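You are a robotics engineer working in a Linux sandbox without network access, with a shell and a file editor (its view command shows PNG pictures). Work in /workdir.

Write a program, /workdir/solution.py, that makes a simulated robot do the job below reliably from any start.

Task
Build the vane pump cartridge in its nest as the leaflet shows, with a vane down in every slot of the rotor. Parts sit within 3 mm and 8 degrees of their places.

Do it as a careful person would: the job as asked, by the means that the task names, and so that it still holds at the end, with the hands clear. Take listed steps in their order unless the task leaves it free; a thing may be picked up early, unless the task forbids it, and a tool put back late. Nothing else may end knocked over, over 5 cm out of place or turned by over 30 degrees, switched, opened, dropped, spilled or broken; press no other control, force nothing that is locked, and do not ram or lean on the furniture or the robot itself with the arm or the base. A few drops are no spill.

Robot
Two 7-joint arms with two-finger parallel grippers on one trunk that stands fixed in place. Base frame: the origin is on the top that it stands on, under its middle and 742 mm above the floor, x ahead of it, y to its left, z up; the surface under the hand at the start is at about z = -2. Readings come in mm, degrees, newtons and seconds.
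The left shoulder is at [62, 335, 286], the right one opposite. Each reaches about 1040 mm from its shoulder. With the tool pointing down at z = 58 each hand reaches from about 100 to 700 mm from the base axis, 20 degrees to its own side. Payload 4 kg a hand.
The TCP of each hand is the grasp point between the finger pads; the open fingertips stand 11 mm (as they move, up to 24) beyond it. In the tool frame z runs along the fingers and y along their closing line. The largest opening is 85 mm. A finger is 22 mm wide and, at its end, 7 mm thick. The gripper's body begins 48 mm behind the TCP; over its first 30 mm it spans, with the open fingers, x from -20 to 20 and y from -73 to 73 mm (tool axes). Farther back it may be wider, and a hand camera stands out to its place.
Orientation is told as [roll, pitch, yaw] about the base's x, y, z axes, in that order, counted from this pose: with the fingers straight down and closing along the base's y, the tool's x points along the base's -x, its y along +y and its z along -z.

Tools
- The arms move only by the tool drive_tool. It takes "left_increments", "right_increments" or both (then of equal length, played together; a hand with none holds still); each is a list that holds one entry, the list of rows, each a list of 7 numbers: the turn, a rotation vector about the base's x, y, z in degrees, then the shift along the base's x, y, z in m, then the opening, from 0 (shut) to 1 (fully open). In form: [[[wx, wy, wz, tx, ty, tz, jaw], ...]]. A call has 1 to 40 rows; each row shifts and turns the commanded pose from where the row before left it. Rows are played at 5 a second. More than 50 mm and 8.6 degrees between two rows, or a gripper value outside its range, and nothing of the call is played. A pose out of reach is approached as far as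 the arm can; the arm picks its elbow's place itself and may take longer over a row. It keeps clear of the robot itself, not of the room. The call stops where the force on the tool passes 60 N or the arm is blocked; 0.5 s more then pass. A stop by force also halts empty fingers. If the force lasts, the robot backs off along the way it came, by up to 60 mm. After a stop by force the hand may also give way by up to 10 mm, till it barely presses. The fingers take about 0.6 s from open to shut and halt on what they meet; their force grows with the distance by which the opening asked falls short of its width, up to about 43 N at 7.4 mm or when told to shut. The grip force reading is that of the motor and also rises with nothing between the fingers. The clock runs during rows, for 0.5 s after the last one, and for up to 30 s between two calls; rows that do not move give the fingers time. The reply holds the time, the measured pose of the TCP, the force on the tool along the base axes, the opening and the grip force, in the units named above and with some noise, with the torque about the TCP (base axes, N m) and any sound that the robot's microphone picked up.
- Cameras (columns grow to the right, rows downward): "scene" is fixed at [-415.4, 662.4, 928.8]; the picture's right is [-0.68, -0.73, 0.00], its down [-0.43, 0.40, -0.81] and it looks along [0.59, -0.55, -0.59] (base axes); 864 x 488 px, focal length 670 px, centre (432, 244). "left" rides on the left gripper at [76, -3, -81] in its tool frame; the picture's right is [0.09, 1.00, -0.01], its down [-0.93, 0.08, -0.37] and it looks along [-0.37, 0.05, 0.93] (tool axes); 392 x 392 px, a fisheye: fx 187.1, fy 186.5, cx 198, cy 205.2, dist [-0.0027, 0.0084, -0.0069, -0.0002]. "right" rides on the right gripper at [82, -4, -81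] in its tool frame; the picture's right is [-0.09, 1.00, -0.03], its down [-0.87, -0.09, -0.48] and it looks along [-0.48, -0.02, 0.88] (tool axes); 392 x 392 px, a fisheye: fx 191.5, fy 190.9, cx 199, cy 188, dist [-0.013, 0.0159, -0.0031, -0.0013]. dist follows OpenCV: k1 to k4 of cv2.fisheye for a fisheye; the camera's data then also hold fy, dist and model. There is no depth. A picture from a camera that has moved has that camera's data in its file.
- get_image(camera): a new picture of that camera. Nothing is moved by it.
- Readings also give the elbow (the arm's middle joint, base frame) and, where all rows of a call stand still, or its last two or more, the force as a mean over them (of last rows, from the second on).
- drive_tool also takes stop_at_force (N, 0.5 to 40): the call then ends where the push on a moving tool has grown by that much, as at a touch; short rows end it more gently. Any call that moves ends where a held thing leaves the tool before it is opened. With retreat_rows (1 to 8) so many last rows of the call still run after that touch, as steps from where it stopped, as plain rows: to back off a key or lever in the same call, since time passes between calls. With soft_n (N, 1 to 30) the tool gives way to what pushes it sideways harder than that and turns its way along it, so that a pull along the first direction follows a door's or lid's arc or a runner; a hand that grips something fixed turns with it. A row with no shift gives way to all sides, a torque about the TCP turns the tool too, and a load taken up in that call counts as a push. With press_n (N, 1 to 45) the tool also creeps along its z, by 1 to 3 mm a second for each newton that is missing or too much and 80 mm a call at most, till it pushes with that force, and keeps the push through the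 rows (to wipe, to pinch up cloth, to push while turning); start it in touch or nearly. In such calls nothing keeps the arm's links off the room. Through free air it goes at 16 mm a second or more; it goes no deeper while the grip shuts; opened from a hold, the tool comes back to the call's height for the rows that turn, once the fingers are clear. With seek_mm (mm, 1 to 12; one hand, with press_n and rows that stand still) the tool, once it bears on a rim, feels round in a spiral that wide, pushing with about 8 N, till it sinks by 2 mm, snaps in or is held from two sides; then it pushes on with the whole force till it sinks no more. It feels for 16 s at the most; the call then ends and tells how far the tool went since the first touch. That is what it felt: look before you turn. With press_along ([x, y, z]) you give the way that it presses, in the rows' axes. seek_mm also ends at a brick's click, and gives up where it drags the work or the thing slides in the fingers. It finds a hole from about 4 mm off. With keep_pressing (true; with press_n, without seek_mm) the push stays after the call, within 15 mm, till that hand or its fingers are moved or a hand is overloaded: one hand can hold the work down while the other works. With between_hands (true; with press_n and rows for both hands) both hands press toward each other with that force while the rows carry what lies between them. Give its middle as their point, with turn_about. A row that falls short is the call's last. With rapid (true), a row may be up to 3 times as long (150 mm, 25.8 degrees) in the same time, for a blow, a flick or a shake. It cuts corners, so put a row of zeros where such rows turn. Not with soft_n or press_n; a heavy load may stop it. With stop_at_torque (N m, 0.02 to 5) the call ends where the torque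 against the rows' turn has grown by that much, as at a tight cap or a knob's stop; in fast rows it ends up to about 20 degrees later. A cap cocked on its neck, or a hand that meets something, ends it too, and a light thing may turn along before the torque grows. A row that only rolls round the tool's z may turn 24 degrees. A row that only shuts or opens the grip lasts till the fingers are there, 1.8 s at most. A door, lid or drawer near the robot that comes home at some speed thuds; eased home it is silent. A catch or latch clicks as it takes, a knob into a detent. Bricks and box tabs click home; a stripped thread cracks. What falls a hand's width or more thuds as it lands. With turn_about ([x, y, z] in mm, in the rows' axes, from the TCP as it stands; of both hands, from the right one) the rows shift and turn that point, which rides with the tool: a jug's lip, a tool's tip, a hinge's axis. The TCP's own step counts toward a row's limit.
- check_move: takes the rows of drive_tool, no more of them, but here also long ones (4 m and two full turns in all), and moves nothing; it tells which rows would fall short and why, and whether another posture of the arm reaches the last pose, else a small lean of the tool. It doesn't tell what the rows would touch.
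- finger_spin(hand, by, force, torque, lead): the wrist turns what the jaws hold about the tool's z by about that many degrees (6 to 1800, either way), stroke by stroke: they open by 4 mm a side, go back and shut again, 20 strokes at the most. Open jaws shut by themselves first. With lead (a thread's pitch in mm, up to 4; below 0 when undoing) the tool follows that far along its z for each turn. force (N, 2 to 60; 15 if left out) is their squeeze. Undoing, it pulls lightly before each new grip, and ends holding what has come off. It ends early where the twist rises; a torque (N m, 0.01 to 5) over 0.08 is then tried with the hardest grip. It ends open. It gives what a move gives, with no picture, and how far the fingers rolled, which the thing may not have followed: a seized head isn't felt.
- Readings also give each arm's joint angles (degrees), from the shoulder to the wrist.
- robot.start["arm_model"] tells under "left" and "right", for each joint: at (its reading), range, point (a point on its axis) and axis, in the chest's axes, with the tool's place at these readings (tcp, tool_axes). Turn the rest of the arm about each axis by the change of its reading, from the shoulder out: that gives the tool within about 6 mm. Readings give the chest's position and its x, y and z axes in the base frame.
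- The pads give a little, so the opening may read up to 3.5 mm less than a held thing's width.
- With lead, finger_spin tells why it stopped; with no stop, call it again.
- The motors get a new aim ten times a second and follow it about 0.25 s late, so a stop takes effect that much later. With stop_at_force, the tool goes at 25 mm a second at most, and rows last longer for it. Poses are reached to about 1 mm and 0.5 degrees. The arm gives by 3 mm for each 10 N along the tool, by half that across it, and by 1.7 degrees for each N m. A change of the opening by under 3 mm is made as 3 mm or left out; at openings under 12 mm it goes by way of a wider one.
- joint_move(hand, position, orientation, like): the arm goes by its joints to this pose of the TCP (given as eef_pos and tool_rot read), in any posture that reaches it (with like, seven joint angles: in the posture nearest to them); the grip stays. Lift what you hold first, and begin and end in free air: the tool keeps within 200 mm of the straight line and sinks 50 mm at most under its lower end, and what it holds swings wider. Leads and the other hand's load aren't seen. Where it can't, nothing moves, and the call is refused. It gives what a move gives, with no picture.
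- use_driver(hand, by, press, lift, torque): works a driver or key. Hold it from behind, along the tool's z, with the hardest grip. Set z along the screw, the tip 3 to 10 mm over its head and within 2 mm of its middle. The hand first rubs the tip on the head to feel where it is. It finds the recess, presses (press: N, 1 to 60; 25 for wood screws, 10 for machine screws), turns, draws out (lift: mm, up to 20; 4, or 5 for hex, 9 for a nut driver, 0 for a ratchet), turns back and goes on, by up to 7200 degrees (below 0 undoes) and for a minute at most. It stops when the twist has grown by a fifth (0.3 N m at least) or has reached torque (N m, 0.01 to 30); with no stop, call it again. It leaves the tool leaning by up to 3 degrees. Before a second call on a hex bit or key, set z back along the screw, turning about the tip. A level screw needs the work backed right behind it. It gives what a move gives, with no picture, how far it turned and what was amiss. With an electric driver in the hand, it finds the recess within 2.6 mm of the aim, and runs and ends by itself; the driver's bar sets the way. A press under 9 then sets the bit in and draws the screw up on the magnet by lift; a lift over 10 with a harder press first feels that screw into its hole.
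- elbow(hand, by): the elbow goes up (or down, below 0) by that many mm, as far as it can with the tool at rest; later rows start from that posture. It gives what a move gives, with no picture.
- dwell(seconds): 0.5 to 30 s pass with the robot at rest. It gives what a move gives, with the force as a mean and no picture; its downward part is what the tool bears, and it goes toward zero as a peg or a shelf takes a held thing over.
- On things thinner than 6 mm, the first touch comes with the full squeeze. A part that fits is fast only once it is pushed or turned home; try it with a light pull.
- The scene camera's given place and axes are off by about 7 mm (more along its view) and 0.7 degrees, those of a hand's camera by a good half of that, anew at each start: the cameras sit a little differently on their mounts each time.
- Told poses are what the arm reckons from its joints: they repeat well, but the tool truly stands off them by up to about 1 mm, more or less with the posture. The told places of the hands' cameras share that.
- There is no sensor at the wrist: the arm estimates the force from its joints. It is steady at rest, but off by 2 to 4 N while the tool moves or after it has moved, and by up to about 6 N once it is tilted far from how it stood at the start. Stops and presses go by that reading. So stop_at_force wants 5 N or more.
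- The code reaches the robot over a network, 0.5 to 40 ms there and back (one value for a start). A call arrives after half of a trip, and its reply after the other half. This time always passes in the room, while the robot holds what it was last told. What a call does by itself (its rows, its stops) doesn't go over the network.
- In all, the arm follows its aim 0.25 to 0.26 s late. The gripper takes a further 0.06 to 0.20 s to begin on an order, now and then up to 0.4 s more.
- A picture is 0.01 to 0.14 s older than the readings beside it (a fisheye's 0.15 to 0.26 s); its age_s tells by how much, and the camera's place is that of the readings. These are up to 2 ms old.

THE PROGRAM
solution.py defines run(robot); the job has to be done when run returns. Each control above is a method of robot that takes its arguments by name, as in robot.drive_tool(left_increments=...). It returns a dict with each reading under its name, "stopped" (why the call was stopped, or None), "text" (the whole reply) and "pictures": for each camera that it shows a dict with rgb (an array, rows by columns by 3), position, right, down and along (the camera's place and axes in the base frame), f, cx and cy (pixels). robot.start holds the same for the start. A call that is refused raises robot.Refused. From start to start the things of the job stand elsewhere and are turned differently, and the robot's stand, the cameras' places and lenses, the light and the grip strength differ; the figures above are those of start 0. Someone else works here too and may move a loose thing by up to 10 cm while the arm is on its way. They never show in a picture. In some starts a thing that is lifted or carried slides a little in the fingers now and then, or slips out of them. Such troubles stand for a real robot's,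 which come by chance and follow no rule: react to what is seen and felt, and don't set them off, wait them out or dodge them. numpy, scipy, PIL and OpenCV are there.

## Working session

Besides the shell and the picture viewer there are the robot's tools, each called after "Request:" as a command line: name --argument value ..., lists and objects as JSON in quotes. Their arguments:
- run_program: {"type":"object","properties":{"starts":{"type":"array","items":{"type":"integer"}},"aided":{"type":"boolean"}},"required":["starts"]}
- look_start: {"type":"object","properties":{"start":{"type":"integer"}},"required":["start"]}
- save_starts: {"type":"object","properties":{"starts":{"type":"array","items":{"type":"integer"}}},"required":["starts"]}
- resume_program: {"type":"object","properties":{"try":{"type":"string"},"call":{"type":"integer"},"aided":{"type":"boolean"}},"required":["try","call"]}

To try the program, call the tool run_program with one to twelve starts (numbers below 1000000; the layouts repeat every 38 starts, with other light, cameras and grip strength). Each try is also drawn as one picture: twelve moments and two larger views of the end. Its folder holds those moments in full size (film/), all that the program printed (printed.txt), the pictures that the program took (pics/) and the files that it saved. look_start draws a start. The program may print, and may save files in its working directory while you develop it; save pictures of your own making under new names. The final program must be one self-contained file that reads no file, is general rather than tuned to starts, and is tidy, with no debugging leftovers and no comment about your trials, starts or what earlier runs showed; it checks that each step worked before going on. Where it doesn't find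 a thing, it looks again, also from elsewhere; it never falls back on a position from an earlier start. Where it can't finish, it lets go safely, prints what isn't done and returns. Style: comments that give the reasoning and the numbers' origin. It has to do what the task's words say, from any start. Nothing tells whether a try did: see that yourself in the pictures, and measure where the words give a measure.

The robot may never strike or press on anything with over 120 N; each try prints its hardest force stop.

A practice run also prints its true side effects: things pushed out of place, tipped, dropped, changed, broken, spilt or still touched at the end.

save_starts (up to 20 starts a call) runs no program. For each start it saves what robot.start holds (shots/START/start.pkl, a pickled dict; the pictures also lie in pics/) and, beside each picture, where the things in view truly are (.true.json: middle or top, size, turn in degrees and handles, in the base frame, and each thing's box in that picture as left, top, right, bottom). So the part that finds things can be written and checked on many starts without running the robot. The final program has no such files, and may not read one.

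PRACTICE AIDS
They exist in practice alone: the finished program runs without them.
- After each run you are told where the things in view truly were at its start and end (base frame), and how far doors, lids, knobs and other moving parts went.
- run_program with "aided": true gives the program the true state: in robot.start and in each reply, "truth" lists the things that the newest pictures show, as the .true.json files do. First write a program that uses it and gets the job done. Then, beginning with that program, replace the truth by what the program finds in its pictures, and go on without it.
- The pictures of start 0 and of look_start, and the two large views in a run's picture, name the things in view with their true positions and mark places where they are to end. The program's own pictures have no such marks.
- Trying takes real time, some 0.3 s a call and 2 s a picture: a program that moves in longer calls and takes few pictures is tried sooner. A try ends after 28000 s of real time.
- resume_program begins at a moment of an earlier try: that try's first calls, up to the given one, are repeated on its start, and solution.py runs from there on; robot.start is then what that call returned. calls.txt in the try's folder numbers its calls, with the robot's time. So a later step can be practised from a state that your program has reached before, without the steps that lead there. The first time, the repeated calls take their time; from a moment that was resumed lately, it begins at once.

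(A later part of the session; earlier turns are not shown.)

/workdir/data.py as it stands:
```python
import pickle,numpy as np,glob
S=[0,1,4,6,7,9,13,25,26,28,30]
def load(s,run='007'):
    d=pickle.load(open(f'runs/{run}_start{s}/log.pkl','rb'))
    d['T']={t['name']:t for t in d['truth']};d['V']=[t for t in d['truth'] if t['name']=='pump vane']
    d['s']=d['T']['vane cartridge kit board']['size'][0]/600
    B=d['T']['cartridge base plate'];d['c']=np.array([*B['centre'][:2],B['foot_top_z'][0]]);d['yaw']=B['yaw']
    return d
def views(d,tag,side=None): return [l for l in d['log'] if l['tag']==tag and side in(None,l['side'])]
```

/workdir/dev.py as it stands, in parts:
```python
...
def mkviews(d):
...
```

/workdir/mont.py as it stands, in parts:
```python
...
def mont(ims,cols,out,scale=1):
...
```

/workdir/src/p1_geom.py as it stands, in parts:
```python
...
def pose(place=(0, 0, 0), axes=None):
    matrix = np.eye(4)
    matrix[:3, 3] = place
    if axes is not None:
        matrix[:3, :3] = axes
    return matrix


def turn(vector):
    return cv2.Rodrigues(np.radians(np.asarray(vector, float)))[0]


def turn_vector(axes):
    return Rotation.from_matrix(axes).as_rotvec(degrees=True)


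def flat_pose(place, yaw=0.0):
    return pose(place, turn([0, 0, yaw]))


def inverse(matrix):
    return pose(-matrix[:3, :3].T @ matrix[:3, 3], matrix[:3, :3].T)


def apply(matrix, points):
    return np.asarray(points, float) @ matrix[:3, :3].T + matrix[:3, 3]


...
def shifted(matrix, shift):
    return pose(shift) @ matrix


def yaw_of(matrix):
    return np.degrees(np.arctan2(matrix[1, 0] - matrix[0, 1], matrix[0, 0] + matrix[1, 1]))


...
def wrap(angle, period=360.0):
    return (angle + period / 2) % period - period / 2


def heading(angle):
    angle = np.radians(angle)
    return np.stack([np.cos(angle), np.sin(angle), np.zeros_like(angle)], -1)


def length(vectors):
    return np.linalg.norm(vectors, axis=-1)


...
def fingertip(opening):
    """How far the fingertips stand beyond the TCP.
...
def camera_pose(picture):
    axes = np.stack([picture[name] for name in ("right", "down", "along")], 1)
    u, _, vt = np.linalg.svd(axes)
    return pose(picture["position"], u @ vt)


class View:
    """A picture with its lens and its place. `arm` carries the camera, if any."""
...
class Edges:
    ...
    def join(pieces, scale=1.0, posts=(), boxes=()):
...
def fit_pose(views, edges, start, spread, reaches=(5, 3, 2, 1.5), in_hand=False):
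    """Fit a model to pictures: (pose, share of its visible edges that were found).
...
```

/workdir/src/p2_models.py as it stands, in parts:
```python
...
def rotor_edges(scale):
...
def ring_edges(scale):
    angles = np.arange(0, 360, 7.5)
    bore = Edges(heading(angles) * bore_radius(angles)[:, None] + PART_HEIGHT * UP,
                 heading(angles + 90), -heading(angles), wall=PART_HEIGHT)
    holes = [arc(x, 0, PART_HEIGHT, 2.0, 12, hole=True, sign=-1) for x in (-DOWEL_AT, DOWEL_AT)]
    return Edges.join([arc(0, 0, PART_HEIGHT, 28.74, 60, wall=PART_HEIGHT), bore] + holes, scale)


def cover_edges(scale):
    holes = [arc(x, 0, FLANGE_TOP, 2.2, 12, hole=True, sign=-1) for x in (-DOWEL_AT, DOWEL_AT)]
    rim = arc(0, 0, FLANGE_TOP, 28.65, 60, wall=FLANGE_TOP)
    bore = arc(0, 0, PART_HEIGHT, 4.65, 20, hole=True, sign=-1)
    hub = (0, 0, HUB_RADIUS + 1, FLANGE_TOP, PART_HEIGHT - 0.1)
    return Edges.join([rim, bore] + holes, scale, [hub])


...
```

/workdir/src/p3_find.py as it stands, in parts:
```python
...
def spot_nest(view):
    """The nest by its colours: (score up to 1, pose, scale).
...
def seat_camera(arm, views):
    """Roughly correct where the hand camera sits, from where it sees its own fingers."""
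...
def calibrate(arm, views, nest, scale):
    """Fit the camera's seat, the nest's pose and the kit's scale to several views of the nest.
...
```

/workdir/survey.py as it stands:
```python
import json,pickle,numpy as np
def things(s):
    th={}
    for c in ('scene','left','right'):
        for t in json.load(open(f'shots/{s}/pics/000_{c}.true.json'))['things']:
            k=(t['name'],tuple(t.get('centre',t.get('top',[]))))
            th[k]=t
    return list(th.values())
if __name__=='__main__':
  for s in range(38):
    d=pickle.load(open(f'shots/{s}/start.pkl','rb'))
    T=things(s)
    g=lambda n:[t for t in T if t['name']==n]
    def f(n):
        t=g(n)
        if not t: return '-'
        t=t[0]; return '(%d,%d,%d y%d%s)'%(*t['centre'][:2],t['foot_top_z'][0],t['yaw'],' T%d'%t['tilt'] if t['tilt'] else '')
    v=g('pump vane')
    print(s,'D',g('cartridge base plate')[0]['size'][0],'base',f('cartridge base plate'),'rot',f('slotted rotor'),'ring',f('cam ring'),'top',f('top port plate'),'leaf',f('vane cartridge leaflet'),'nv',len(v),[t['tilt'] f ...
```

View /workdir/start0/pics/000_scene.png

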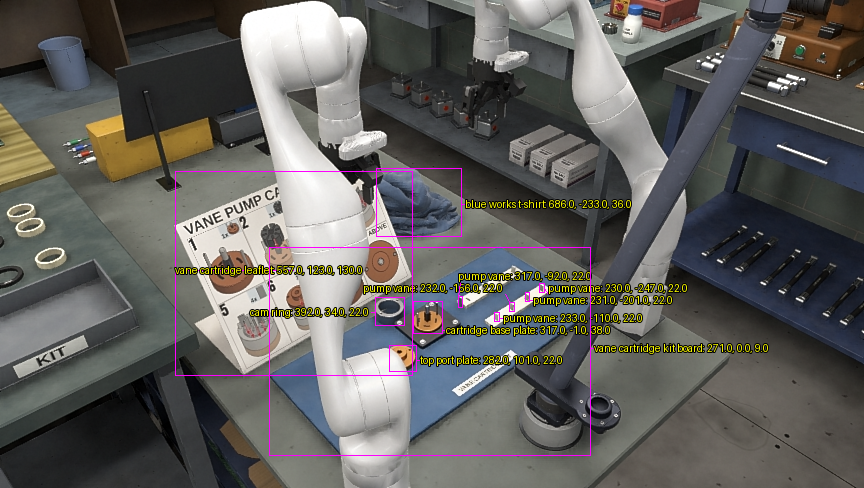

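```bash
cd /workdir && cat > t.py <<'EOF'
from dev import *
d=mkviews(load(0))
ims=[l['v'].rgb.astype(np.uint8) for l in d['log'] if l['tag'] in('over','slotted rotor','cam ring','top port plate','racks','vanes')]
print([(l['tag'],l['side']) for l in d['log']])
mont(ims[:20],5,'v/a.png',0.9)
for t in d['truth']: print(t)
EOF
python t.py; ls runs | head -30; ls runs/007_start0
```

```text
[('over', 'left'), ('nest', 'left'), ('nest', 'left'), ('nest', 'left'), ('nest', 'left'), ('nest', 'left'), ('nest', 'left'), ('nest', 'left'), ('nest', 'left'), ('fing', 'left'), ('fing', 'left'), ('fing', 'left'), ('slotted rotor', 'left'), ('slotted rotor', 'left'), ('slotted rotor', 'left'), ('cam ring', 'left'), ('cam ring', 'left'), ('cam ring', 'left'), ('top port plate', 'left'), ('top port plate', 'left'), ('top port plate', 'left'), ('over', 'right'), ('nest', 'right'), ('nest', 'right'), ('nest', 'right'), ('nest', 'right'), ('nest', 'right'), ('nest', 'right'), ('nest', 'right'), ('nest', 'right'), ('fing', 'right'), ('fing', 'right'), ('fing', 'right'), ('racks', 'right'), ('vanes', 'right'), ('vanes', 'right'), ('vanes', 'right'), ('vanes', 'right'), ('vanes', 'right'), ('vanes', 'right'), ('vanes', 'right'), ('vanes', 'right')]
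{'name': 'slotted rotor', 'centre': [237.0, 218.0, 22.0], 'size': [40.0, 40.0, 24.0], 'yaw': -176.0, 'tilt': 0, 'foot_top_z': [10.0, 34.0]}
{'name': 'cam ring', 'centre': [392.0, 34.0, 22.0], 'size': [59.0, 59.0, 24.0], 'yaw': -80.0, 'tilt': 0, 'foot_top_z': [10.0, 34.0]}
{'name': 'pump vane', 'centre': [233.0, -110.0, 22.0], 'size': [10.0, 3.0, 24.0], 'yaw': -177.0, 'tilt': 0, 'foot_top_z': [10.0, 34.0]}
{'name': 'pump vane', 'centre': [232.0, -156.0, 22.0], 'size': [10.0, 3.0, 24.0], 'yaw': 178.0, 'tilt': 0, 'foot_top_z': [10.0, 34.0]}
{'name': 'pump vane', 'centre': [231.0, -201.0, 22.0], 'size': [10.0, 3.0, 24.0], 'yaw': -4.0, 'tilt': 0, 'foot_top_z': [10.0, 34.0]}
{'name': 'pump vane', 'centre': [230.0, -247.0, 22.0], 'size': [10.0, 3.0, 24.0], 'yaw': 179.0, 'tilt': 0, 'foot_top_z': [10.0, 34.0]}
{'name': 'pump vane', 'centre': [317.0, -92.0, 22.0], 'size': [10.0, 3.0, 24.0], 'yaw': -1.0, 'tilt': 0, 'foot_top_z': [10.0, 34.0]}
{'name': 'pump vane', 'centre': [313.0, -158.0, 22.0], 'size': [10.0, 3.0, 24.0], 'yaw': 179.0, 'tilt': 0, 'foot_top_z': [10.0, 34.0]}
{'name': 'pump vane', 'centre': [312.0, -203.0, 22.0], 'size': [10.0, 3.0, 24.0], 'yaw': 179.0, 'tilt': 0, 'foot_top_z': [10.0, 34.0]}
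{'name': 'pump vane', 'centre': [311.0, -249.0, 22.0], 'size': [10.0, 3.0, 24.0], 'yaw': -178.0, 'tilt': 0, 'foot_top_z': [10.0, 34.0]}
{'name': 'top port plate', 'centre': [282.0, 101.0, 22.0], 'size': [59.0, 59.0, 24.0], 'yaw': -90.0, 'tilt': 0, 'foot_top_z': [10.0, 34.0]}
{'name': 'vane cartridge leaflet', 'centre': [557.0, 123.0, 130.0], 'size': [420.0, 193.0, 265.0], 'yaw': -89.0, 'tilt': 0, 'foot_top_z': [-2.0, 263.0]}
{'name': 'cartridge base plate', 'centre': [317.0, -1.0, 38.0], 'size': [59.0, 59.0, 57.0], 'yaw': -91.0, 'tilt': 0, 'foot_top_z': [10.0, 67.0]}
{'name': 'blue works t-shirt', 'centre': [686.0, -233.0, 36.0], 'corners': [[807.0, -194.0, 44.0], [694.0, -90.0, 1.0], [552.0, -328.0, 10.0], [728.0, -369.0, 3.0]], 'top_z': 110.0, 'own_corners': [[627.0, -352.0, -1.0], [662.0, -277.0, -1.0], [752.0, -255.0, -1.0], [556.0, -298.0, -1.0]], 'lies_open': 0.14, 'neck': [711.0, -115.0, -1.0]}
{'name': 'vane cartridge kit board', 'centre': [271.0, 0.0, 9.0], 'size': [607.0, 283.0, 22.0], 'yaw': -91.0, 'tilt': 0, 'foot_top_z': [-2.0, 20.0]}
{'name': 'cylinder spares box left side', 'centre': [319.0, 361.0, -241.0], 'moves': 'turns', 'axis': [1.0, -0.03, 0.0], 'pivot': [318.0, 337.0, -241.0], 'now': 0.0, 'shut_open': [90.0, 0.0]}
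002_start1
004_start0
005_start0
006_start0
007_start0
007_start1
007_start13
007_start17
007_start25
007_start26
007_start28
007_start30
007_start4
007_start6
007_start7
007_start9
calls.txt
film
film.png
log.pkl
pics
printed.txt
solution.py
```

View /workdir/v/a.png

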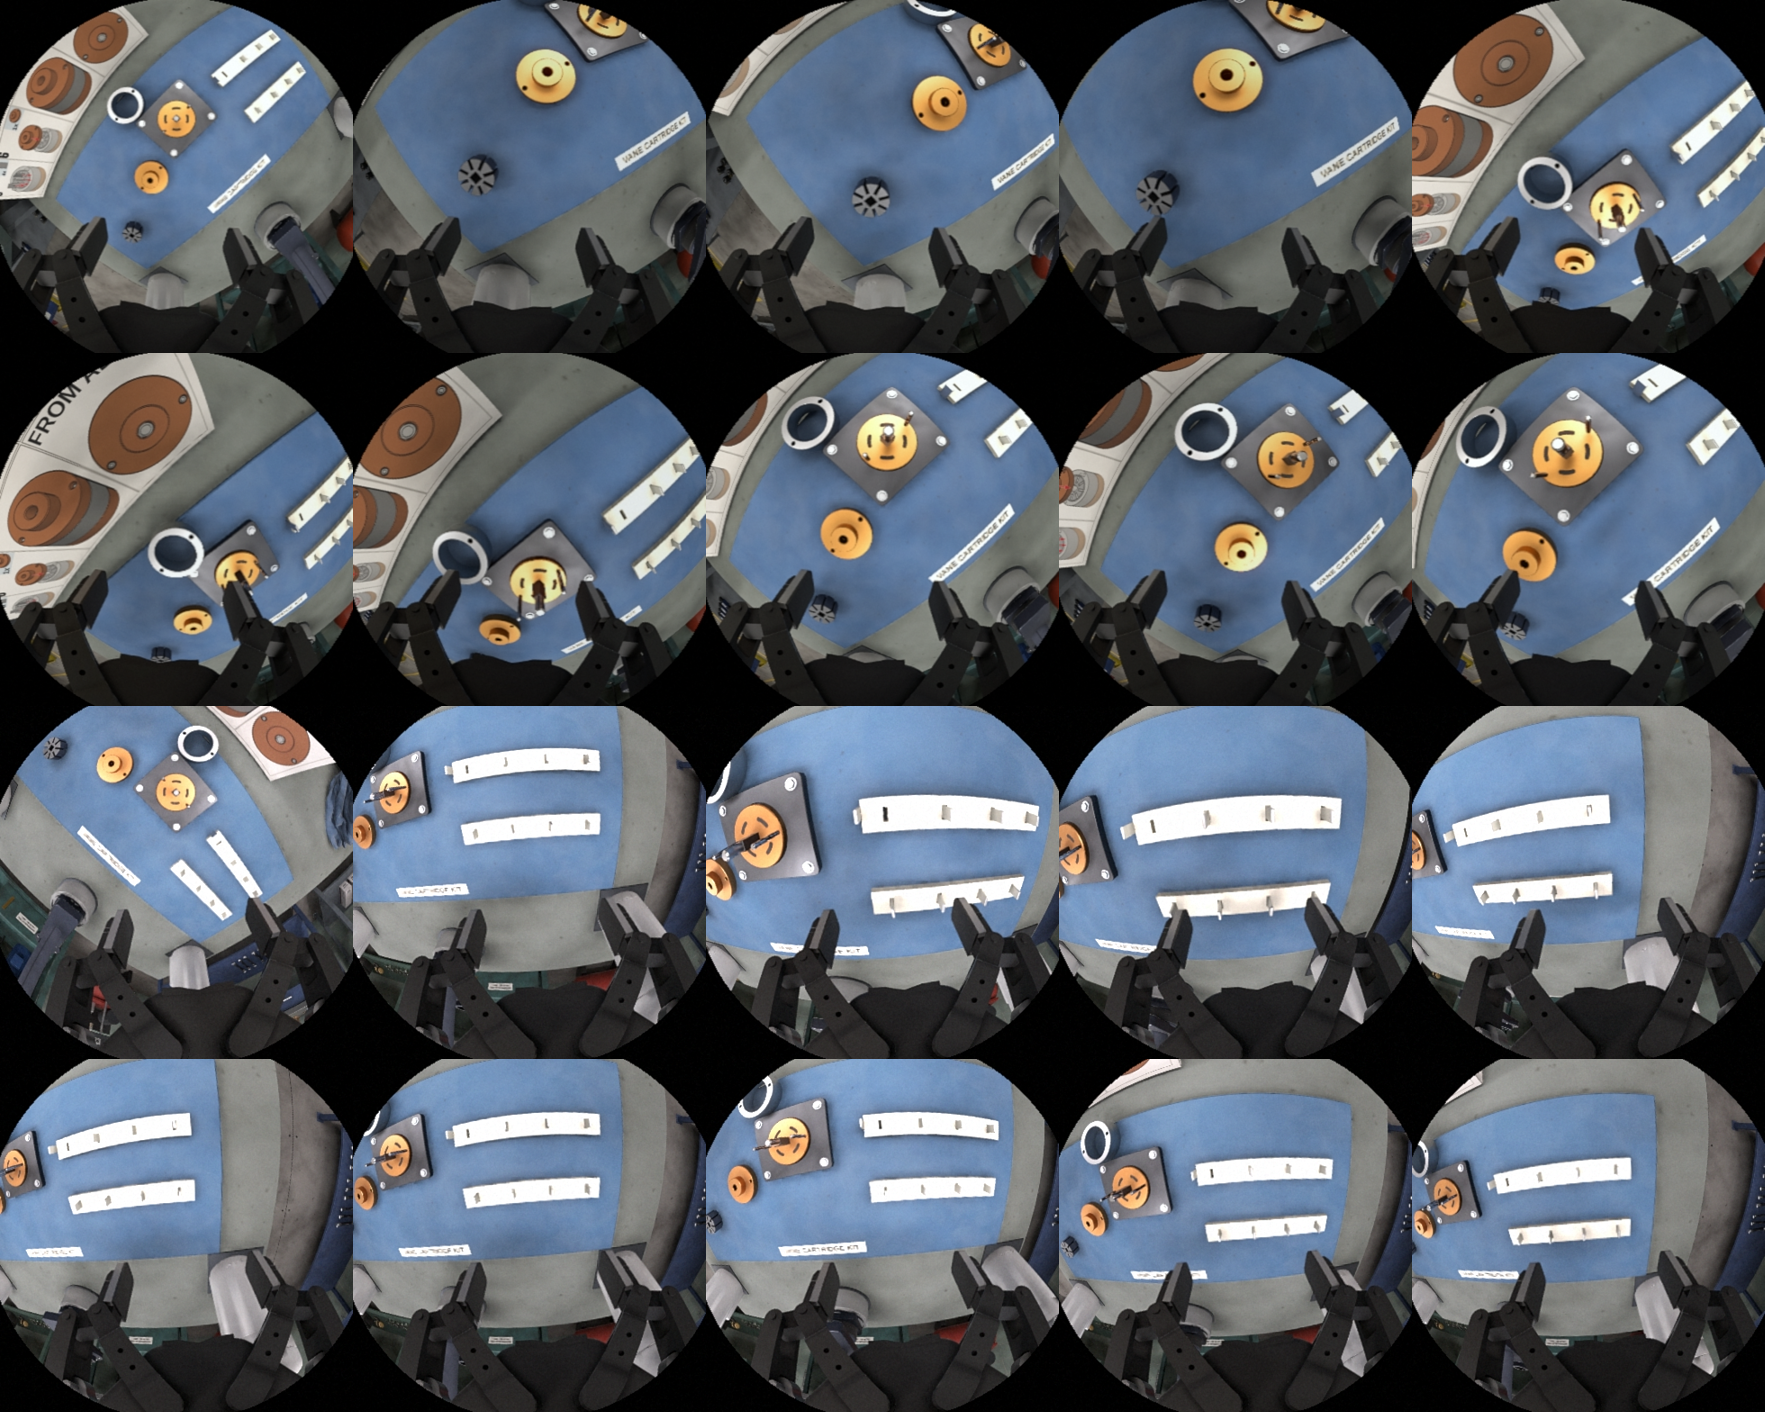

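```bash
cd /workdir && cat > t.py <<'EOF'
import pickle,numpy as np
d=pickle.load(open('shots/0/start.pkl','rb'))
print([k for k in d])
for s in ('left','right'):
    m=d['arm_model'][s]
    print(m.keys() if isinstance(m,dict) else type(m))
    print(m)
EOF
python t.py; head -20 runs/007_start0/calls.txt; ls runs/007_start0/pics | head -5; cat e2.py | head -60; python survey.py | cut -c1-175
```

```text
['stopped', 'text', 'time', 'left_eef_pos', 'left_tool_rot', 'left_wrist_force', 'left_moment', 'left_opening', 'left_gripper_force', 'left_joint angles', 'left_elbow', 'right_eef_pos', 'right_tool_rot', 'right_wrist_force', 'right_moment', 'right_opening', 'right_gripper_force', 'right_joint angles', 'right_elbow', 'chest position', 'chest axes', 'pictures', 'arm_model']
dict_keys(['at', 'range', 'point', 'axis', 'slides', 'tcp', 'tool_axes'])
{'at': [19.97, 25.99, -20.24, 83.53, 9.14, 72.05, 138.77], 'range': [[-175.0, 175.0], [-126.0, 126.0], [-175.0, 175.0], [2.0, 145.0], [-175.0, 175.0], [-117.0, 117.0], [-175.0, 175.0]], 'point': [[60.0, 330.0, -128.3], [61.8, 335.1, 0.0], [150.7, 309.6, 189.1], [233.4, 273.1, 379.2], [378.9, 137.7, 316.1], [454.7, 71.2, 283.6], [454.6, 70.9, 116.1]], 'axis': [[0.0, 0.0, -1.0], [0.3416, 0.9399, 0.0], [0.4119, -0.1497, 0.8989], [0.6127, 0.7756, -0.1516], [0.7166, -0.6262, -0.3072], [0.6579, 0.7531, -0.0005], [0.0005, -0.0011, -1.0]], 'slides': [False, False, False, False, False, False, False], 'tcp': [454.7, 70.7, -25.9], 'tool_axes': [[-1.0, -0.0015, -0.0005], [-0.0015, 1.0, -0.0011], [0.0005, -0.0011, -1.0]]}
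dict_keys(['at', 'range', 'point', 'axis', 'slides', 'tcp', 'tool_axes'])
{'at': [32.79, 34.21, 65.91, 85.28, -31.31, 80.76, -145.59], 'range': [[-175.0, 175.0], [-126.0, 126.0], [-175.0, 175.0], [2.0, 145.0], [-175.0, 175.0], [-117.0, 117.0], [-175.0, 175.0]], 'point': [[60.0, -330.0, -128.3], [62.9, -334.5, 0.0], [165.8, -275.8, 174.0], [267.8, -207.0, 344.7], [440.2, -318.4, 308.0], [526.6, -377.3, 291.0], [526.7, -377.2, 123.5]], 'axis': [[0.0, 0.0, 1.0], [-0.5416, 0.8406, 0.0], [-0.4726, -0.3045, -0.827], [0.4136, 0.752, -0.5132], [-0.8144, 0.5576, 0.1607], [0.5649, 0.8252, -0.0003], [0.0003, 0.0002, 1.0]], 'slides': [False, False, False, False, False, False, False], 'tcp': [526.6, -377.2, -18.5], 'tool_axes': [[-1.0, -0.0003, 0.0003], [-0.0003, 1.0, -0.0002], [-0.0003, -0.0002, -1.0]]}
1 0.9 s drive_tool
2 8.7 s joint_move
3 9.6 s drive_tool
4 17.8 s joint_move
5 20.2 s drive_tool
6 20.2 s get_image
7 21.7 s drive_tool
8 21.8 s get_image
9 22.5 s drive_tool
10 24.4 s drive_tool
11 25.6 s drive_tool
12 25.6 s get_image
13 26.4 s drive_tool
14 29.7 s drive_tool
15 30.8 s drive_tool
16 30.8 s get_image
17 31.6 s drive_tool
18 33.5 s drive_tool
19 34.7 s drive_tool
20 34.7 s get_image
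000_left.json
000_left.png
000_right.json
000_right.png
000_scene.json
def run(robot):
    st=robot.start
    L=Arm(robot,'left',st);Rr=Arm(robot,'right',st)
    t0=time.time()
    def show(a,r,tag=''):
        s=a.side
        print(tag,'t',r['time'],round(time.time()-t0),'cmd',np.round(a.p,2),'err',np.round(np.array(r[s+'_eef_pos'])-a.p,2),r[s+'_tool_rot'],'F',r[s+'_wrist_force'],r['stopped'])
    L.go([400,200,380]);Rr.go([400,-350,380])
    r=robot.check_move(left_increments=[[[0,0,-180,0,0,0,1],[0,0,0,.5,0,0,1]]]);print({k:v for k,v in r.items() if k not in('truth',)})
    r=robot.check_move(left_increments=[[[0,0,180,0,0,0,1],[0,0,0,-.1,-.2,-.3,1]]]);print({k:v for k,v in r.items() if k not in('truth',)})
    r=robot.check_move(left_increments=[[[0,0,270,0,0,0,1],[0,0,0,0,-.55,0,1]]]);print({k:v for k,v in r.items() if k not in('truth',)})
    r=robot.joint_move(hand='left',position=[400,200,380],orientation=[0,0,180],like=[21,20,0,80,0,80,-30]);print(r['text'])
    L.R=rpy(0,0,180)
    r=robot.joint_move(hand='right',position=[400,-350,380],orientation=[0,0,180],like=[0,20,0,80,0,80,0]);print(r['right_joint angles'],r['right_elbow'])
    Rr.R=rpy(0,0,180)
    r=L.go([230,60,100],hold=2);show(L,r);print(r['left_joint angles'],r['left_elbow'])
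    for y in (112,180,247,180):
        r=L.go(R=rpy(0,0,y),hold=2);show(L,r);print(r['left_joint angles'],r['left_elbow'])
    for i in range(3): r=L.go();show(L,r,'still')
    for d in ([.2,0,0],[-.2,0,0],[0,.2,0],[0,-.2,0],[0,0,.2],[0,0,-.2]):
        for i in range(6):
            r=L.go(L.p+d);show(L,r,'step')
    r=L.go([230,60,50],jaw=0,hold=3);show(L,r)
    for z in np.arange(36,28,-.5):
        r=L.go([230,60,z]);show(L,r,'down')
        if r['left_wrist_force'][2]>12:break
    r=L.go([230,60,50]);show(L,r)
    r=L.go([230,60,25],v=1,stop_at_force=6);show(L,r);print(r['text'][:300])
    r=L.go();show(L,r)
    r=L.go(L.p+[0,0,50]);show(L,r)
0 D 59.0 base (317,-1,10 y-91) rot (237,218,10 y-176) ring (392,34,10 y-80) top (282,101,10 y-90) leaf (557,123,-2 y-89) nv 8 [] cam [-415  662  928]
1 D 63.0 base (385,11,6 y-84) rot (266,64,6 y120) ring (351,144,6 y83) top (456,151,6 y168) leaf (664,196,-7 y-88) nv 8 [7, 15, 7, 7, 20] cam [  86  -93 1036]
2 D 55.0 base (286,-4,10 y-95) rot (205,56,10 y-6) ring (362,48,10 y129) top (360,196,10 y83) leaf (540,78,-2 y-96) nv 8 [] cam [  14  -21 1045]
3 D 57.0 base (354,-35,10 y-97) rot (352,240,10 y9) ring (432,44,10 y-20) top (377,143,10 y-33) leaf (687,83,-2 y-88) nv 8 [] cam [  98  -92 1000]
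4 D 59.0 base (316,-12,9 y-89) rot (363,224,9 y-75) ring (407,59,9 y-113) top (411,139,9 y-25) leaf (585,134,-3 y-89) nv 6 [] cam [-68 -59 978]
5 D 58.0 base (321,-13,11 y-96) rot (361,233,11 y-13) ring (265,76,11 y-119) top (303,186,11 y-8) leaf (643,105,-1 y-91) nv 8 [] cam [  62   18 1013]
6 D 62.0 base (520,-484,7 y50) rot (361,-708,7 y-18) ring (377,-556,7 y36) top (436,-456,7 y-58) leaf (208,-422,-6 y54) nv 3 [6, 13, 6] cam [ 858 -655 1029]
7 D 56.0 base (332,-20,9 y-89) rot (253,241,9 y-69) ring (335,79,9 y44) top (411,-72,9 y13) leaf (602,117,-3 y-90) nv 6 [] cam [-78 -16 991]
8 D 61.0 base (347,-19,9 y-97) rot (274,187,9 y-152) ring (428,70,9 y-17) top (400,182,9 y71) leaf (630,94,-4 y-95) nv 8 [] cam [  71 -129 1006]
9 D 55.0 base (341,23,2 y-83) rot (276,161,2 y130) ring (444,100,-11 y-67 T15) top (448,-36,-11 y15 T22) leaf (599,210,-9 y-88) nv 8 [] cam [  -7 -109 1038]
10 D 54.0 base (329,37,11 y-83) rot (231,200,11 y-138) ring (348,237,11 y-98) top (407,-112,11 y76) leaf (563,206,0 y-75) nv 7 [] cam [-82  28 974]
11 D 56.0 base (327,33,5 y-84) rot (241,150,5 y57) ring (322,179,5 y60) top (452,27,-6 y171) leaf (614,232,-6 y-82) nv 8 [] cam [ -23  -14 1049]
12 D 59.0 base (343,-17,10 y-96) rot (274,60,10 y170) ring (468,70,-4 y-115 T16) top (345,207,10 y148) leaf (671,99,-2 y-88) nv 8 [] cam [ 166  -84 1013]
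13 D 57.0 base (663,47,5 y96) rot (746,-175,5 y-89) ring (567,12,-9 y-162 T24) top (739,-81,5 y29) leaf (390,-140,-6 y97) nv 0 [] cam [ 894   58 1006]
14 D 56.0 base (675,6,5 y91) rot (684,-262,5 y97) ring (598,-154,5 y80) top (596,212,5 y91) leaf (379,-165,-7 y88) nv 0 [] cam [1008   52  986]
15 D 54.0 base (380,-7,8 y-92) rot (305,90,8 y41) ring (442,196,8 y-17) top (453,115,8 y93) leaf (682,138,-3 y-101) nv 8 [] cam [  -6   22 1005]
16 D 54.0 base (276,-2,3 y-84) rot (163,230,3 y-135) ring (263,223,3 y172) top (409,-65,-9 y-94) leaf (574,199,-9 y-84) nv 8 [] cam [ -81  -56 1040]
17 D 54.0 base (685,30,11 y94) rot (735,-238,11 y-169) ring (654,-171,11 y162) top (613,-97,11 y-140) leaf (394,-147,0 y104) nv 1 [] cam [ 920  669 1141]
18 D 59.0 base (322,-13,12 y-90) rot (250,105,12 y50) ring (292,185,12 y134) top (367,172,12 y96) leaf (558,84,0 y-92) nv 4 [] cam [ 31  86 995]
19 D 61.0 base (332,31,11 y-88) rot (221,119,11 y148) ring (410,9,11 y-27) top (389,160,11 y17) leaf (602,199,-2 y-80) nv 8 [4, 4, 4, 5, 4, 4] cam [  45   -5 1027]
20 D 56.0 base (323,-5,10 y-87) rot (248,279,10 y125) ring (278,220,10 y83) top (423,148,-4 y30 T16) leaf (615,156,-1 y-90) nv 8 [] cam [  21  121 1017]
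21 D 54.0 base (328,1,7 y-89) rot (263,113,7 y165) ring (416,-176,7 y52) top (383,187,7 y-110) leaf (588,163,-4 y-82) nv 7 [] cam [  3 143 980]
22 D 54.0 base (342,15,3 y-86) rot (309,276,3 y146) ring (378,163,3 y-86) top (277,216,3 y91) leaf (581,149,-8 y-88) nv 8 [] cam [ 48  85 991]
23 D 57.0 base (321,-3,10 y-88) rot (374,230,10 y135) ring (274,226,10 y76) top (443,-5,-1 y-8) leaf (594,157,-1 y-87) nv 8 [] cam [ 58 772 463]
24 D 59.0 base (357,-26,11 y-91) rot (270,32,11 y-57) ring (436,26,11 y-175) top (431,96,11 y116) leaf (679,113,-1 y-88) nv 8 [] cam [ -11 -118 1050]
25 D 56.0 base (347,-6,3 y-92) rot (322,278,3 y-154) ring (439,166,3 y-127) top (439,52,3 y119) leaf (639,144,-9 y-87) nv 8 [] cam [ 79  38 995]
26 D 63.0 base (335,-29,13 y-93) rot (268,99,13 y-69) ring (426,-26,13 y168) top (343,148,13 y-82) leaf (635,114,0 y-96) nv 8 [7, 11, 7, 6, 6, 6] cam [-102 -408  872]
27 D 59.0 base (343,15,6 y-87) rot (235,269,6 y68) ring (263,174,6 y-51) top (441,-196,6 y-25) leaf (584,151,-6 y-86) nv 8 [] cam [  68   45 1013]
28 D 56.0 base (351,2,9 y-88) rot (404,220,9 y167) ring (370,155,9 y37) top (424,127,9 y-130) leaf (636,165,-2 y-93) nv 8 [] cam [ -52 -499  832]
29 D 59.0 base (349,47,11 y-83) rot (277,118,11 y-66) ring (426,141,11 y96) top (359,258,11 y-45) leaf (602,245,-1 y-83) nv 6 [] cam [ 103    2 1029]
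30 D 54.0 base (317,-49,3 y-96) rot (246,-11,3 y39) ring (400,-3,3 y-179) top (436,142,-11 y-37 T20) leaf (593,87,-8 y-101) nv 8 [4] cam [-77 465 801]
31 D 60.0 base (334,-41,6 y-95) rot (257,214,6 y98) ring (414,-3,6 y177) top (318,64,6 y13) leaf (647,91,-6 y-93) nv 8 [] cam [-103 -112 1016]
32 D 55.0 base (323,-19,10 y-90) rot (256,88,10 y-132) ring (303,172,10 y-59) top (432,-23,-3 y14 T15) leaf (617,137,-2 y-87) nv 8 [] cam [-109 -271 1305]
33 D 55.0 base (374,4,11 y-85) rot (288,115,11 y28) ring (462,16,11 y22) top (439,141,11 y6) leaf (650,186,0 y-87) nv 8 [] cam [  21 -170  998]
34 D 56.0 base (354,-24,2 y-92) rot (279,53,2 y-4) ring (366,123,2 y-83) top (433,2,2 y63) leaf (620,105,-10 y-97) nv 8 [] cam [  50    3 1040]
35 D 54.0 base (306,-25,8 y-94) rot (248,103,8 y-159) ring (348,174,8 y70) top (348,49,8 y153) leaf (587,108,-3 y-104) nv 7 [] cam [-181 -372  817]
36 D 54.0 base (333,-32,9 y-96) rot (280,174,9 y-131) ring (386,-145,9 y45) top (349,182,9 y59) leaf (590,92,-2 y-98) nv 8 [] cam [-33 -66 975]
37 D 55.0 base (326,13,10 y-84) rot (226,197,10 y50) ring (363,155,10 y174) top (412,-48,10 y115) leaf (637,190,-2 y-80) nv 8 [] cam [  -3 -191 1017]
```

```bash
cd /workdir && cat > src/p5_arm.py <<'EOF'


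# ---------------------------------------------------------------------------
# An arm with its gripper and camera
# ---------------------------------------------------------------------------

DOWN = np.diag([-1.0, 1.0, -1.0])  # the tool's axes at zero roll, pitch and yaw
WIDE = 85.0                        # the largest opening
CAMERA_OUT = 78.0                  # how far the camera stands out along the tool's x
REACH = (255.0, 724.0)             # wrist from shoulder, short of the elbow's stops
WRIST_BACK = 310.0                 # from the TCP back to the wrist
WRIST_TURN = 145.0                 # the last joint's range, less a margin for the posture
PARK_HEIGHT = 340.0                # well above the leaflet


class Setback(Exception):
    """A step went wrong; it may be tried again after a fresh look."""


def hand_pose(place, yaw):
    return pose(place, turn([0, 0, yaw]) @ DOWN)


def hand_yaw(tool):
    return yaw_of(tool[:3, :3] @ DOWN)


def steps_between(start, end, pace, spin=8.0):
    """Poses on the straight way to `end`, at most `pace` mm and `spin` degrees apart."""
    shift = end[:3, 3] - start[:3, 3]
    swing = turn_vector(end[:3, :3] @ start[:3, :3].T)
    count = int(np.ceil(max(length(shift) / pace, length(swing) / spin, 1)))
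    return [pose(start[:3, 3] + shift * k / count, turn(swing * k / count) @ start[:3, :3])
            for k in range(1, count + 1)]


class Arm:
    """`aim` is the commanded pose of the tool, `tool` the measured one."""

    def __init__(self, robot, side):
        self.robot, self.side = robot, side
        self.shoulder = np.array([62.0, 335.0 if side == "left" else -335.0, 286.0])
        self.read(robot.start)
        self.aim, self.jaw = self.tool, WIDE
        self.told_mount = inverse(self.tool) @ camera_pose(robot.start["pictures"][side])
        self.mount = self.told_mount
        self.nest = None  # the nest's pose as this arm reckons it

    def read(self, reply):
        angles = Rotation.from_euler("xyz", reply[self.side + "_tool_rot"], degrees=True)
        self.tool = pose(reply[self.side + "_eef_pos"], angles.as_matrix() @ DOWN)
        self.opening = reply[self.side + "_opening"]
        self.force = np.array(reply[self.side + "_wrist_force"])

    def bearing(self, place):
        x, y = place[:2] - self.shoulder[:2]
        return np.degrees(np.arctan2(y, x))

    def wrist_turn(self, tool):
        """The last joint's angle, roughly: zero with the camera away from the shoulder."""
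        return wrap(hand_yaw(tool) - 180 - self.bearing(tool[:3, 3]))

    def slack(self, tool):
        """By how much (mm or degrees) a pose lies inside the arm's reach."""
        stretch = length(apply(tool, (0, 0, -WRIST_BACK)) - self.shoulder)
        return min(stretch - REACH[0], REACH[1] - stretch, WRIST_TURN - abs(self.wrist_turn(tool)))

    @property
    def held_up(self):
        """How far the tool stays above its aim. The arm gives 1 mm for about 3 N."""
        return self.tool[2, 3] - self.aim[2, 3]

    def play(self, path, hold=0, **options):
        """Go through the poses, one a row. Returns why the robot stopped early, if it did."""
        path = [self.aim] + list(path)
        path += [path[-1]] * hold
        for first in range(0, len(path) - 1, 40):
            leg = path[first:first + 41]
            rows = [[*turn_vector(b[:3, :3] @ a[:3, :3].T), *(b[:3, 3] - a[:3, 3]) / 1000, self.jaw / WIDE]
                    for a, b in zip(leg, leg[1:])]
            reply = self.robot.drive_tool(**{self.side + "_increments": [np.array(rows).tolist()]},
                                          **options)
            self.read(reply)
            # A stop, or a row that falls short, leaves the robot's own aim where the tool is.
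            astray = length(self.tool[:3, 3] - leg[-1][:3, 3]) > 15
            if reply["stopped"] or astray:
                self.aim = self.tool
                return reply["stopped"] or "out of reach"
            self.aim = leg[-1]
        return None

    def move(self, *targets, pace=40.0, hold=0):
        """Go straight through free air to each target in turn."""
        path = [self.aim]
        for target in targets:
            path += steps_between(path[-1], target, pace)
        stopped = self.play(path[1:], hold)
        if stopped:
            raise Setback(f"the {self.side} arm was stopped: {stopped}")

    def rise(self, height, pace=40.0):
        if self.aim[2, 3] < height - 0.5:
            self.move(shifted(self.aim, (height - self.aim[2, 3]) * UP), pace=pace)

    def travel(self, target, height, hold=0):
        """Go to the target by way of at least this height.

        The way bends round the shoulder, and the wrist turns through its middle.
        """
        start = self.aim
        ends = [shifted(end, max(0, height - end[2, 3]) * UP) for end in (start, target)]
        turns = [self.wrist_turn(end) for end in ends]
        leans = [turn_vector(end[:3, :3] @ hand_pose(0, hand_yaw(end))[:3, :3].T) for end in ends]
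        swing = turns[1] - turns[0] + wrap(self.bearing(target[:3, 3]) - self.bearing(start[:3, 3]))
        count = int(np.ceil(max(length(ends[1][:3, 3] - ends[0][:3, 3]) / 36, abs(swing) / 7, 1)))
        way = []
        for share in np.arange(1, count) / count:
            place = (1 - share) * ends[0][:3, 3] + share * ends[1][:3, 3]
            least = np.sqrt(max(REACH[0] ** 2 - (place[2] + WRIST_BACK - self.shoulder[2]) ** 2, 150 ** 2))
            out = heading(self.bearing(place))
            place += out * max(0, least - (place - self.shoulder) @ out)
            yaw = 180 + self.bearing(place) + (1 - share) * turns[0] + share * turns[1]
            lean = turn((1 - share) * leans[0] + share * leans[1])
            way.append(pose(place, lean @ hand_pose(0, yaw)[:3, :3]))
        self.move(ends[0], *way, ends[1], target, hold=hold)

    def set_jaw(self, opening):
        if abs(opening - self.jaw) > 0.5:
            self.jaw = opening
            self.play([], hold=1)

    def park(self):
        """Go up and in front of the own shoulder, elbow up and the wrist mid-range."""
        self.rise(PARK_HEIGHT)
        place = [self.shoulder[0] + 330, self.shoulder[1] * 1.15, PARK_HEIGHT]
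        bearing = self.bearing(np.array(place))
        self.read(self.robot.joint_move(hand=self.side, position=place,
                                        orientation=[0, 0, wrap(180 + bearing)],
                                        like=[-abs(bearing), 15, 0, 85, 0, 80, 0]))
        self.aim = hand_pose(place, 180 + bearing)

    def look(self):
        return View(self.robot.get_image(camera=self.side)["pictures"][self.side], self)
EOF
cat > rec.py <<'EOF'

# ---- dev recorder
import pickle as _pk, traceback as _tb, time as _tm
_run = run
class _Rec:
    def __init__(s, robot):
        s._r = robot; s.start = robot.start; s.Refused = robot.Refused; s.log = []
    def __getattr__(s, name):
        f = getattr(s._r, name)
        def call(**kw):
            try:
                r = f(**kw)
            except s.Refused as e:
                s.log.append((name, kw, {'refused': str(e)})); raise
            s.log.append((name, kw, r)); return r
        return call
_LOG = []
def note(*a):
    _LOG.append('[%d] ' % len(_REC.log) + ' '.join(str(np.round(x, 2)) if isinstance(x, (np.ndarray, float, np.floating)) else str(x) for x in a))
def run(robot):
    global _REC
    _REC = _Rec(robot); np.set_printoptions(suppress=True, linewidth=200)
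    try:
        _run(_REC)
    except Exception:
        _LOG.append(_tb.format_exc()); print('EXC', _LOG[-1][-600:])
    finally:
        _pk.dump(dict(start=robot.start, log=_REC.log), open('rec.pkl', 'wb'))
        open('notes.txt', 'w').write('\n'.join(_LOG) + '\ncpu %.0f\n' % _tm.process_time())
EOF
cat > e5.py <<'EOF'

def truth_of(robot,name):
    T=[t for t in robot.start['truth'] if t['name']==name]
    for n,k,r in robot.log:
        T=[t for t in r.get('truth',[]) if t['name']==name] or T
    return T
def view_pose(arm,point,z,yaw=None):
    yaw=180+arm.bearing(point) if yaw is None else yaw
    return hand_pose(np.array([*point[:2],z])+CAMERA_OUT*heading(yaw),yaw)
def setup(robot,side):
    arms={k:Arm(robot,k) for k in('left','right')}
    pics=robot.start['pictures']
    score,nest,scale=max((spot_nest(View(pics[k],arms.get(k))) for k in pics),key=lambda x:x[0])
    for a in arms.values(): a.park()
    arm=arms[side]
    c=nest[:3,3];yaw=180+arm.bearing(c)
    arm.travel(view_pose(arm,c,105,yaw),PARK_HEIGHT,hold=2);views=[arm.look()]
    for o,j in (((60,0,0),85),((0,60,0),85),((-60,0,0),43),((0,-60,0),0)):
        arm.jaw=j;arm.move(view_pose(arm,c+o,105,yaw),hold=3);views.append(arm.look())
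    seat_camera(arm,views)
    score,nest,scale=spot_nest(views[0])
    nest,scale,share=calibrate(arm,views,nest,scale)
    note('nest',nest[:3,3],yaw_of(nest),scale*100,share,score)
    arm.jaw=WIDE
    return arms,arm,nest,scale
def show(T): return np.r_[T[:3,3],turn_vector(T[:3,:3])]
def run(robot):
    arms,arm,nest,s=setup(robot,'left');zb=nest[2,3];safe=zb+125
    for name,edges,sym,width,depth,seat,meet in (('slotted rotor',rotor_edges(s),90,39.6,15,16,56),('cam ring',ring_edges(s),180,58,15,16,50),('top port plate',cover_edges(s),180,27,9,40,56)):
        t=truth_of(robot,name)[0];P=flat_pose((*t['centre'][:2],zb),t['yaw'])
        ys=[t['yaw']+k*sym for k in range(360//sym)]
        yaw=min(ys,key=lambda y:abs(arm.wrist_turn(hand_pose(P[:3,3],y))))
        arm.jaw=WIDE
        arm.travel(view_pose(arm,P[:3,3],zb+85,yaw),safe,hold=2);views=[arm.look()]
        arm.move(hand_pose(P[:3,3]+70*UP,yaw),hold=2);views.append(arm.look())
        P,share=fit_pose(views,edges,P,[4,4,2,1,1,4]);note(name,show(P),share,t)
        P=flat_pose((*P[:2,3],zb),yaw_of(P));yaw+=wrap(yaw_of(P)-yaw,sym)
        grip=hand_pose(P[:3,3]+UP*(24*s-depth+fingertip(width*s)),yaw)
        arm.jaw=width*s+12;arm.move(grip,pace=15,hold=1);arm.look();arm.set_jaw(0);note('open',arm.opening,width*s,arm.force)
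        held=inverse(arm.tool)@P;held[1,3]=0
        arm.move(shifted(arm.aim,40*UP),hold=2);v=arm.look()
        h2,share=fit_pose([v],edges,held,[3,3,2,2,2,3],in_hand=True);note('held',show(inverse(held)@h2),share)
        goals=[nest@flat_pose((0,0,0),k*sym) for k in range(360//sym)]
        goals=[g for g in goals if abs(wrap(hand_yaw(g@inverse(held))-yaw_of(nest),180))<46]
        goal=min(goals,key=lambda g:abs(arm.wrist_turn(g@inverse(held))))
        arm.travel(shifted(goal@inverse(held),UP*(56*s+6)),safe,hold=2);v=arm.look()
        h2,share=fit_pose([v],edges,held,[3,3,2,2,2,3],in_hand=True);note('held2',show(inverse(held)@h2),share)
        held,share=fit_pose([v],edges,held,[3,3,.2,.2,.2,3],in_hand=True)
        at=lambda z:shifted(goal@inverse(held),UP*z)
        z=meet*s+2
        while z>seat*s-3:
            arm.move(at(z));note('z',z,'err',(inverse(goal)@arm.tool@held)[:3,3]-z*UP,'F',arm.force,arm.opening)
            if arm.held_up>2:
                if z+arm.held_up<seat*s+1.5: break
                arm.look()
                for r in (.5,1,1.5,2):
                    arm.play([shifted(at(z),r*heading(a)) for a in np.arange(0,361,60.)]+[at(z)])
                    note(' wiggle',r,(inverse(goal)@arm.tool@held)[:3,3]-z*UP,'F',arm.force)
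                    if arm.held_up<1.2: break
                else: arm.look();return
            z-=2
        arm.look();arm.set_jaw(width*s+8);arm.rise(zb+90,pace=15)
        arm.jaw=WIDE;arm.move(view_pose(arm,nest[:3,3],zb+90,hand_yaw(arm.aim)),hold=2);arm.look()
EOF
cat src/p*.py e5.py rec.py > solution.py
```

```text
(no output)
```

Request:
run_program --starts '[0]' --aided true

```text
start 0: the program ran to its end; ended at 35 s after 15 calls; force stops 0; side effects: none; picture: runs/008_start0/film.png
truly, at the start (base frame, mm): slotted rotor middle [237.0, 218.0, 22.0], turned -176.0 degrees; cam ring middle [392.0, 34.0, 22.0], turned -80.0 degrees; pump vane middle [233.0, -110.0, 22.0], turned -177.0 degrees; pump vane middle [232.0, -156.0, 22.0], turned 178.0 degrees; pump vane middle [231.0, -201.0, 22.0], turned -4.0 degrees; pump vane middle [230.0, -247.0, 22.0], turned 179.0 degrees; pump vane middle [317.0, -92.0, 22.0], turned -1.0 degrees; pump vane middle [313.0, -158.0, 22.0], turned 179.0 degrees; pump vane middle [312.0, -203.0, 22.0], turned 179.0 degrees; pump vane middle [311.0, -249.0, 22.0], turned -178.0 degrees; top port plate middle [282.0, 101.0, 22.0], turned -90.0 degrees; vane cartridge leaflet middle [557.0, 123.0, 130.0], turned -89.0 degrees; cartridge base plate middle [317.0, -1.0, 38.0], turned -91.0 degrees; blue works t-shirt middle [686.0, -233.0, 36.0], its own corners (two of the hem, then the upper outer ends) [[627.0, -352.0, -1.0], [662.0, -277.0, -1.0], [752.0, -255.0, -1.0], [556.0, -298.0, -1.0]], the middle of its top edge [711.0, -115.0, -1.0], 14% lying open; vane cartridge kit board middle [271.0, 0.0, 9.0], turned -91.0 degrees
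truly, at the end (base frame, mm): slotted rotor middle [237.0, 218.0, 22.0], turned -176.0 degrees; cam ring middle [392.0, 34.0, 22.0], turned -80.0 degrees; pump vane middle [233.0, -110.0, 22.0], turned -177.0 degrees; pump vane middle [232.0, -156.0, 22.0], turned 178.0 degrees; pump vane middle [231.0, -201.0, 22.0], turned -4.0 degrees; pump vane middle [230.0, -247.0, 22.0], turned 179.0 degrees; pump vane middle [317.0, -92.0, 22.0], turned -1.0 degrees; pump vane middle [313.0, -158.0, 22.0], turned 179.0 degrees; pump vane middle [312.0, -203.0, 22.0], turned 179.0 degrees; pump vane middle [311.0, -249.0, 22.0], turned -178.0 degrees; top port plate middle [282.0, 101.0, 22.0], turned -90.0 degrees; vane cartridge kit board middle [271.0, 0.0, 9.0], turned -91.0 degrees; cartridge base plate middle [317.0, -1.0, 38.0], turned -91.0 degrees; vane cartridge leaflet middle [557.0, 123.0, 130.0], turned -89.0 degrees; cylinder spares box left side middle [319.0, 361.0, -241.0], turned to 0.0 degrees (shut 90.0, open 0.0); blue works t-shirt middle [686.0, -233.0, 36.0], its own corners (two of the hem, then the upper outer ends) [[627.0, -352.0, -1.0], [662.0, -277.0, -1.0], [752.0, -255.0, -1.0], [556.0, -298.0, -1.0]], the middle of its top edge [711.0, -115.0, -1.0], 14% lying open
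truly, parts that move: cylinder spares box left side turns from 90 (shut) to 0 (open) degrees: 0 at the start, 0 to 0 on the way, 0 at the end; cylinder spares box left back ear turns from 90 (shut) to 0 (open) degrees: 0 at the start, 0 to 0 on the way, 0 at the end
EXC eback (most recent call last):
  File "solution.py", line 871, in run
    _run(_REC)
    ~~~~^^^^^^
  File "solution.py", line 818, in run
    arm.travel(view_pose(arm,P[:3,3],zb+85,yaw),safe,hold=2);views=[arm.look()]
    ~~~~~~~~~~^^^^^^^^^^^^^^^^^^^^^^^^^^^^^^^^^^^^^^^^^^^^^^
  File "solution.py", line 766, in travel
    self.move(ends[0], *way, ends[1], target, hold=hold)
    ~~~~~~~~~^^^^^^^^^^^^^^^^^^^^^^^^^^^^^^^^^^^^^^^^^^^
  File "solution.py", line 740, in move
    raise Setback(f"the {self.side} arm was stopped: {stopped}")
<run_path>.Setback: the left arm was stopped: out of reach
```

```bash
cd /workdir && sed -i "s/setup(robot,'left')/setup(robot,'right')/" e5.py && cat src/p*.py e5.py rec.py > solution.py; cat runs/008_start0/notes.txt | head -3
```

```text
[14] nest [318.2   -0.06  10.8 ] -91.34 100.9 1.0 0.8
Traceback (most recent call last):
  File "solution.py", line 871, in run
```

Request:
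run_program --starts '[0]' --aided true

```text
start 0: the program ran to its end; ended at 114 s after 116 calls; force stops 0; side effects: none; picture: runs/009_start0/film.png
truly, at the start (base frame, mm): slotted rotor middle [237.0, 218.0, 22.0], turned -176.0 degrees; cam ring middle [392.0, 34.0, 22.0], turned -80.0 degrees; pump vane middle [233.0, -110.0, 22.0], turned -177.0 degrees; pump vane middle [232.0, -156.0, 22.0], turned 178.0 degrees; pump vane middle [231.0, -201.0, 22.0], turned -4.0 degrees; pump vane middle [230.0, -247.0, 22.0], turned 179.0 degrees; pump vane middle [317.0, -92.0, 22.0], turned -1.0 degrees; pump vane middle [313.0, -158.0, 22.0], turned 179.0 degrees; pump vane middle [312.0, -203.0, 22.0], turned 179.0 degrees; pump vane middle [311.0, -249.0, 22.0], turned -178.0 degrees; top port plate middle [282.0, 101.0, 22.0], turned -90.0 degrees; vane cartridge leaflet middle [557.0, 123.0, 130.0], turned -89.0 degrees; cartridge base plate middle [317.0, -1.0, 38.0], turned -91.0 degrees; blue works t-shirt middle [686.0, -233.0, 36.0], its own corners (two of the hem, then the upper outer ends) [[627.0, -352.0, -1.0], [662.0, -277.0, -1.0], [752.0, -255.0, -1.0], [556.0, -298.0, -1.0]], the middle of its top edge [711.0, -115.0, -1.0], 14% lying open; vane cartridge kit board middle [271.0, 0.0, 9.0], turned -91.0 degrees
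truly, at the end (base frame, mm): slotted rotor middle [318.0, -1.0, 38.0], turned 179.0 degrees; cam ring middle [318.0, -1.0, 38.0], turned -91.0 degrees; pump vane middle [233.0, -110.0, 22.0], turned -177.0 degrees; pump vane middle [232.0, -156.0, 22.0], turned 178.0 degrees; pump vane middle [231.0, -201.0, 22.0], turned -4.0 degrees; pump vane middle [230.0, -247.0, 22.0], turned 179.0 degrees; pump vane middle [317.0, -92.0, 22.0], turned -1.0 degrees; pump vane middle [313.0, -158.0, 22.0], turned 179.0 degrees; pump vane middle [312.0, -203.0, 22.0], turned 179.0 degrees; pump vane middle [311.0, -249.0, 22.0], turned -178.0 degrees; top port plate middle [318.0, -1.0, 63.0], turned -92.0 degrees; cartridge base plate middle [317.0, -1.0, 38.0], turned -91.0 degrees; vane cartridge kit board middle [271.0, 0.0, 9.0], turned -91.0 degrees; vane cartridge leaflet middle [557.0, 123.0, 130.0], turned -89.0 degrees; grey tray middle [617.0, 592.0, 180.0], turned -91.0 degrees; blue works t-shirt middle [686.0, -233.0, 36.0], its own corners (two of the hem, then the upper outer ends) [[627.0, -352.0, -1.0], [662.0, -277.0, -1.0], [752.0, -255.0, -1.0], [556.0, -298.0, -1.0]], the middle of its top edge [711.0, -115.0, -1.0], 14% lying open
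truly, parts that move: cylinder spares box left side turns from 90 (shut) to 0 (open) degrees: 0 at the start, 0 to 0 on the way, 0 at the end
```

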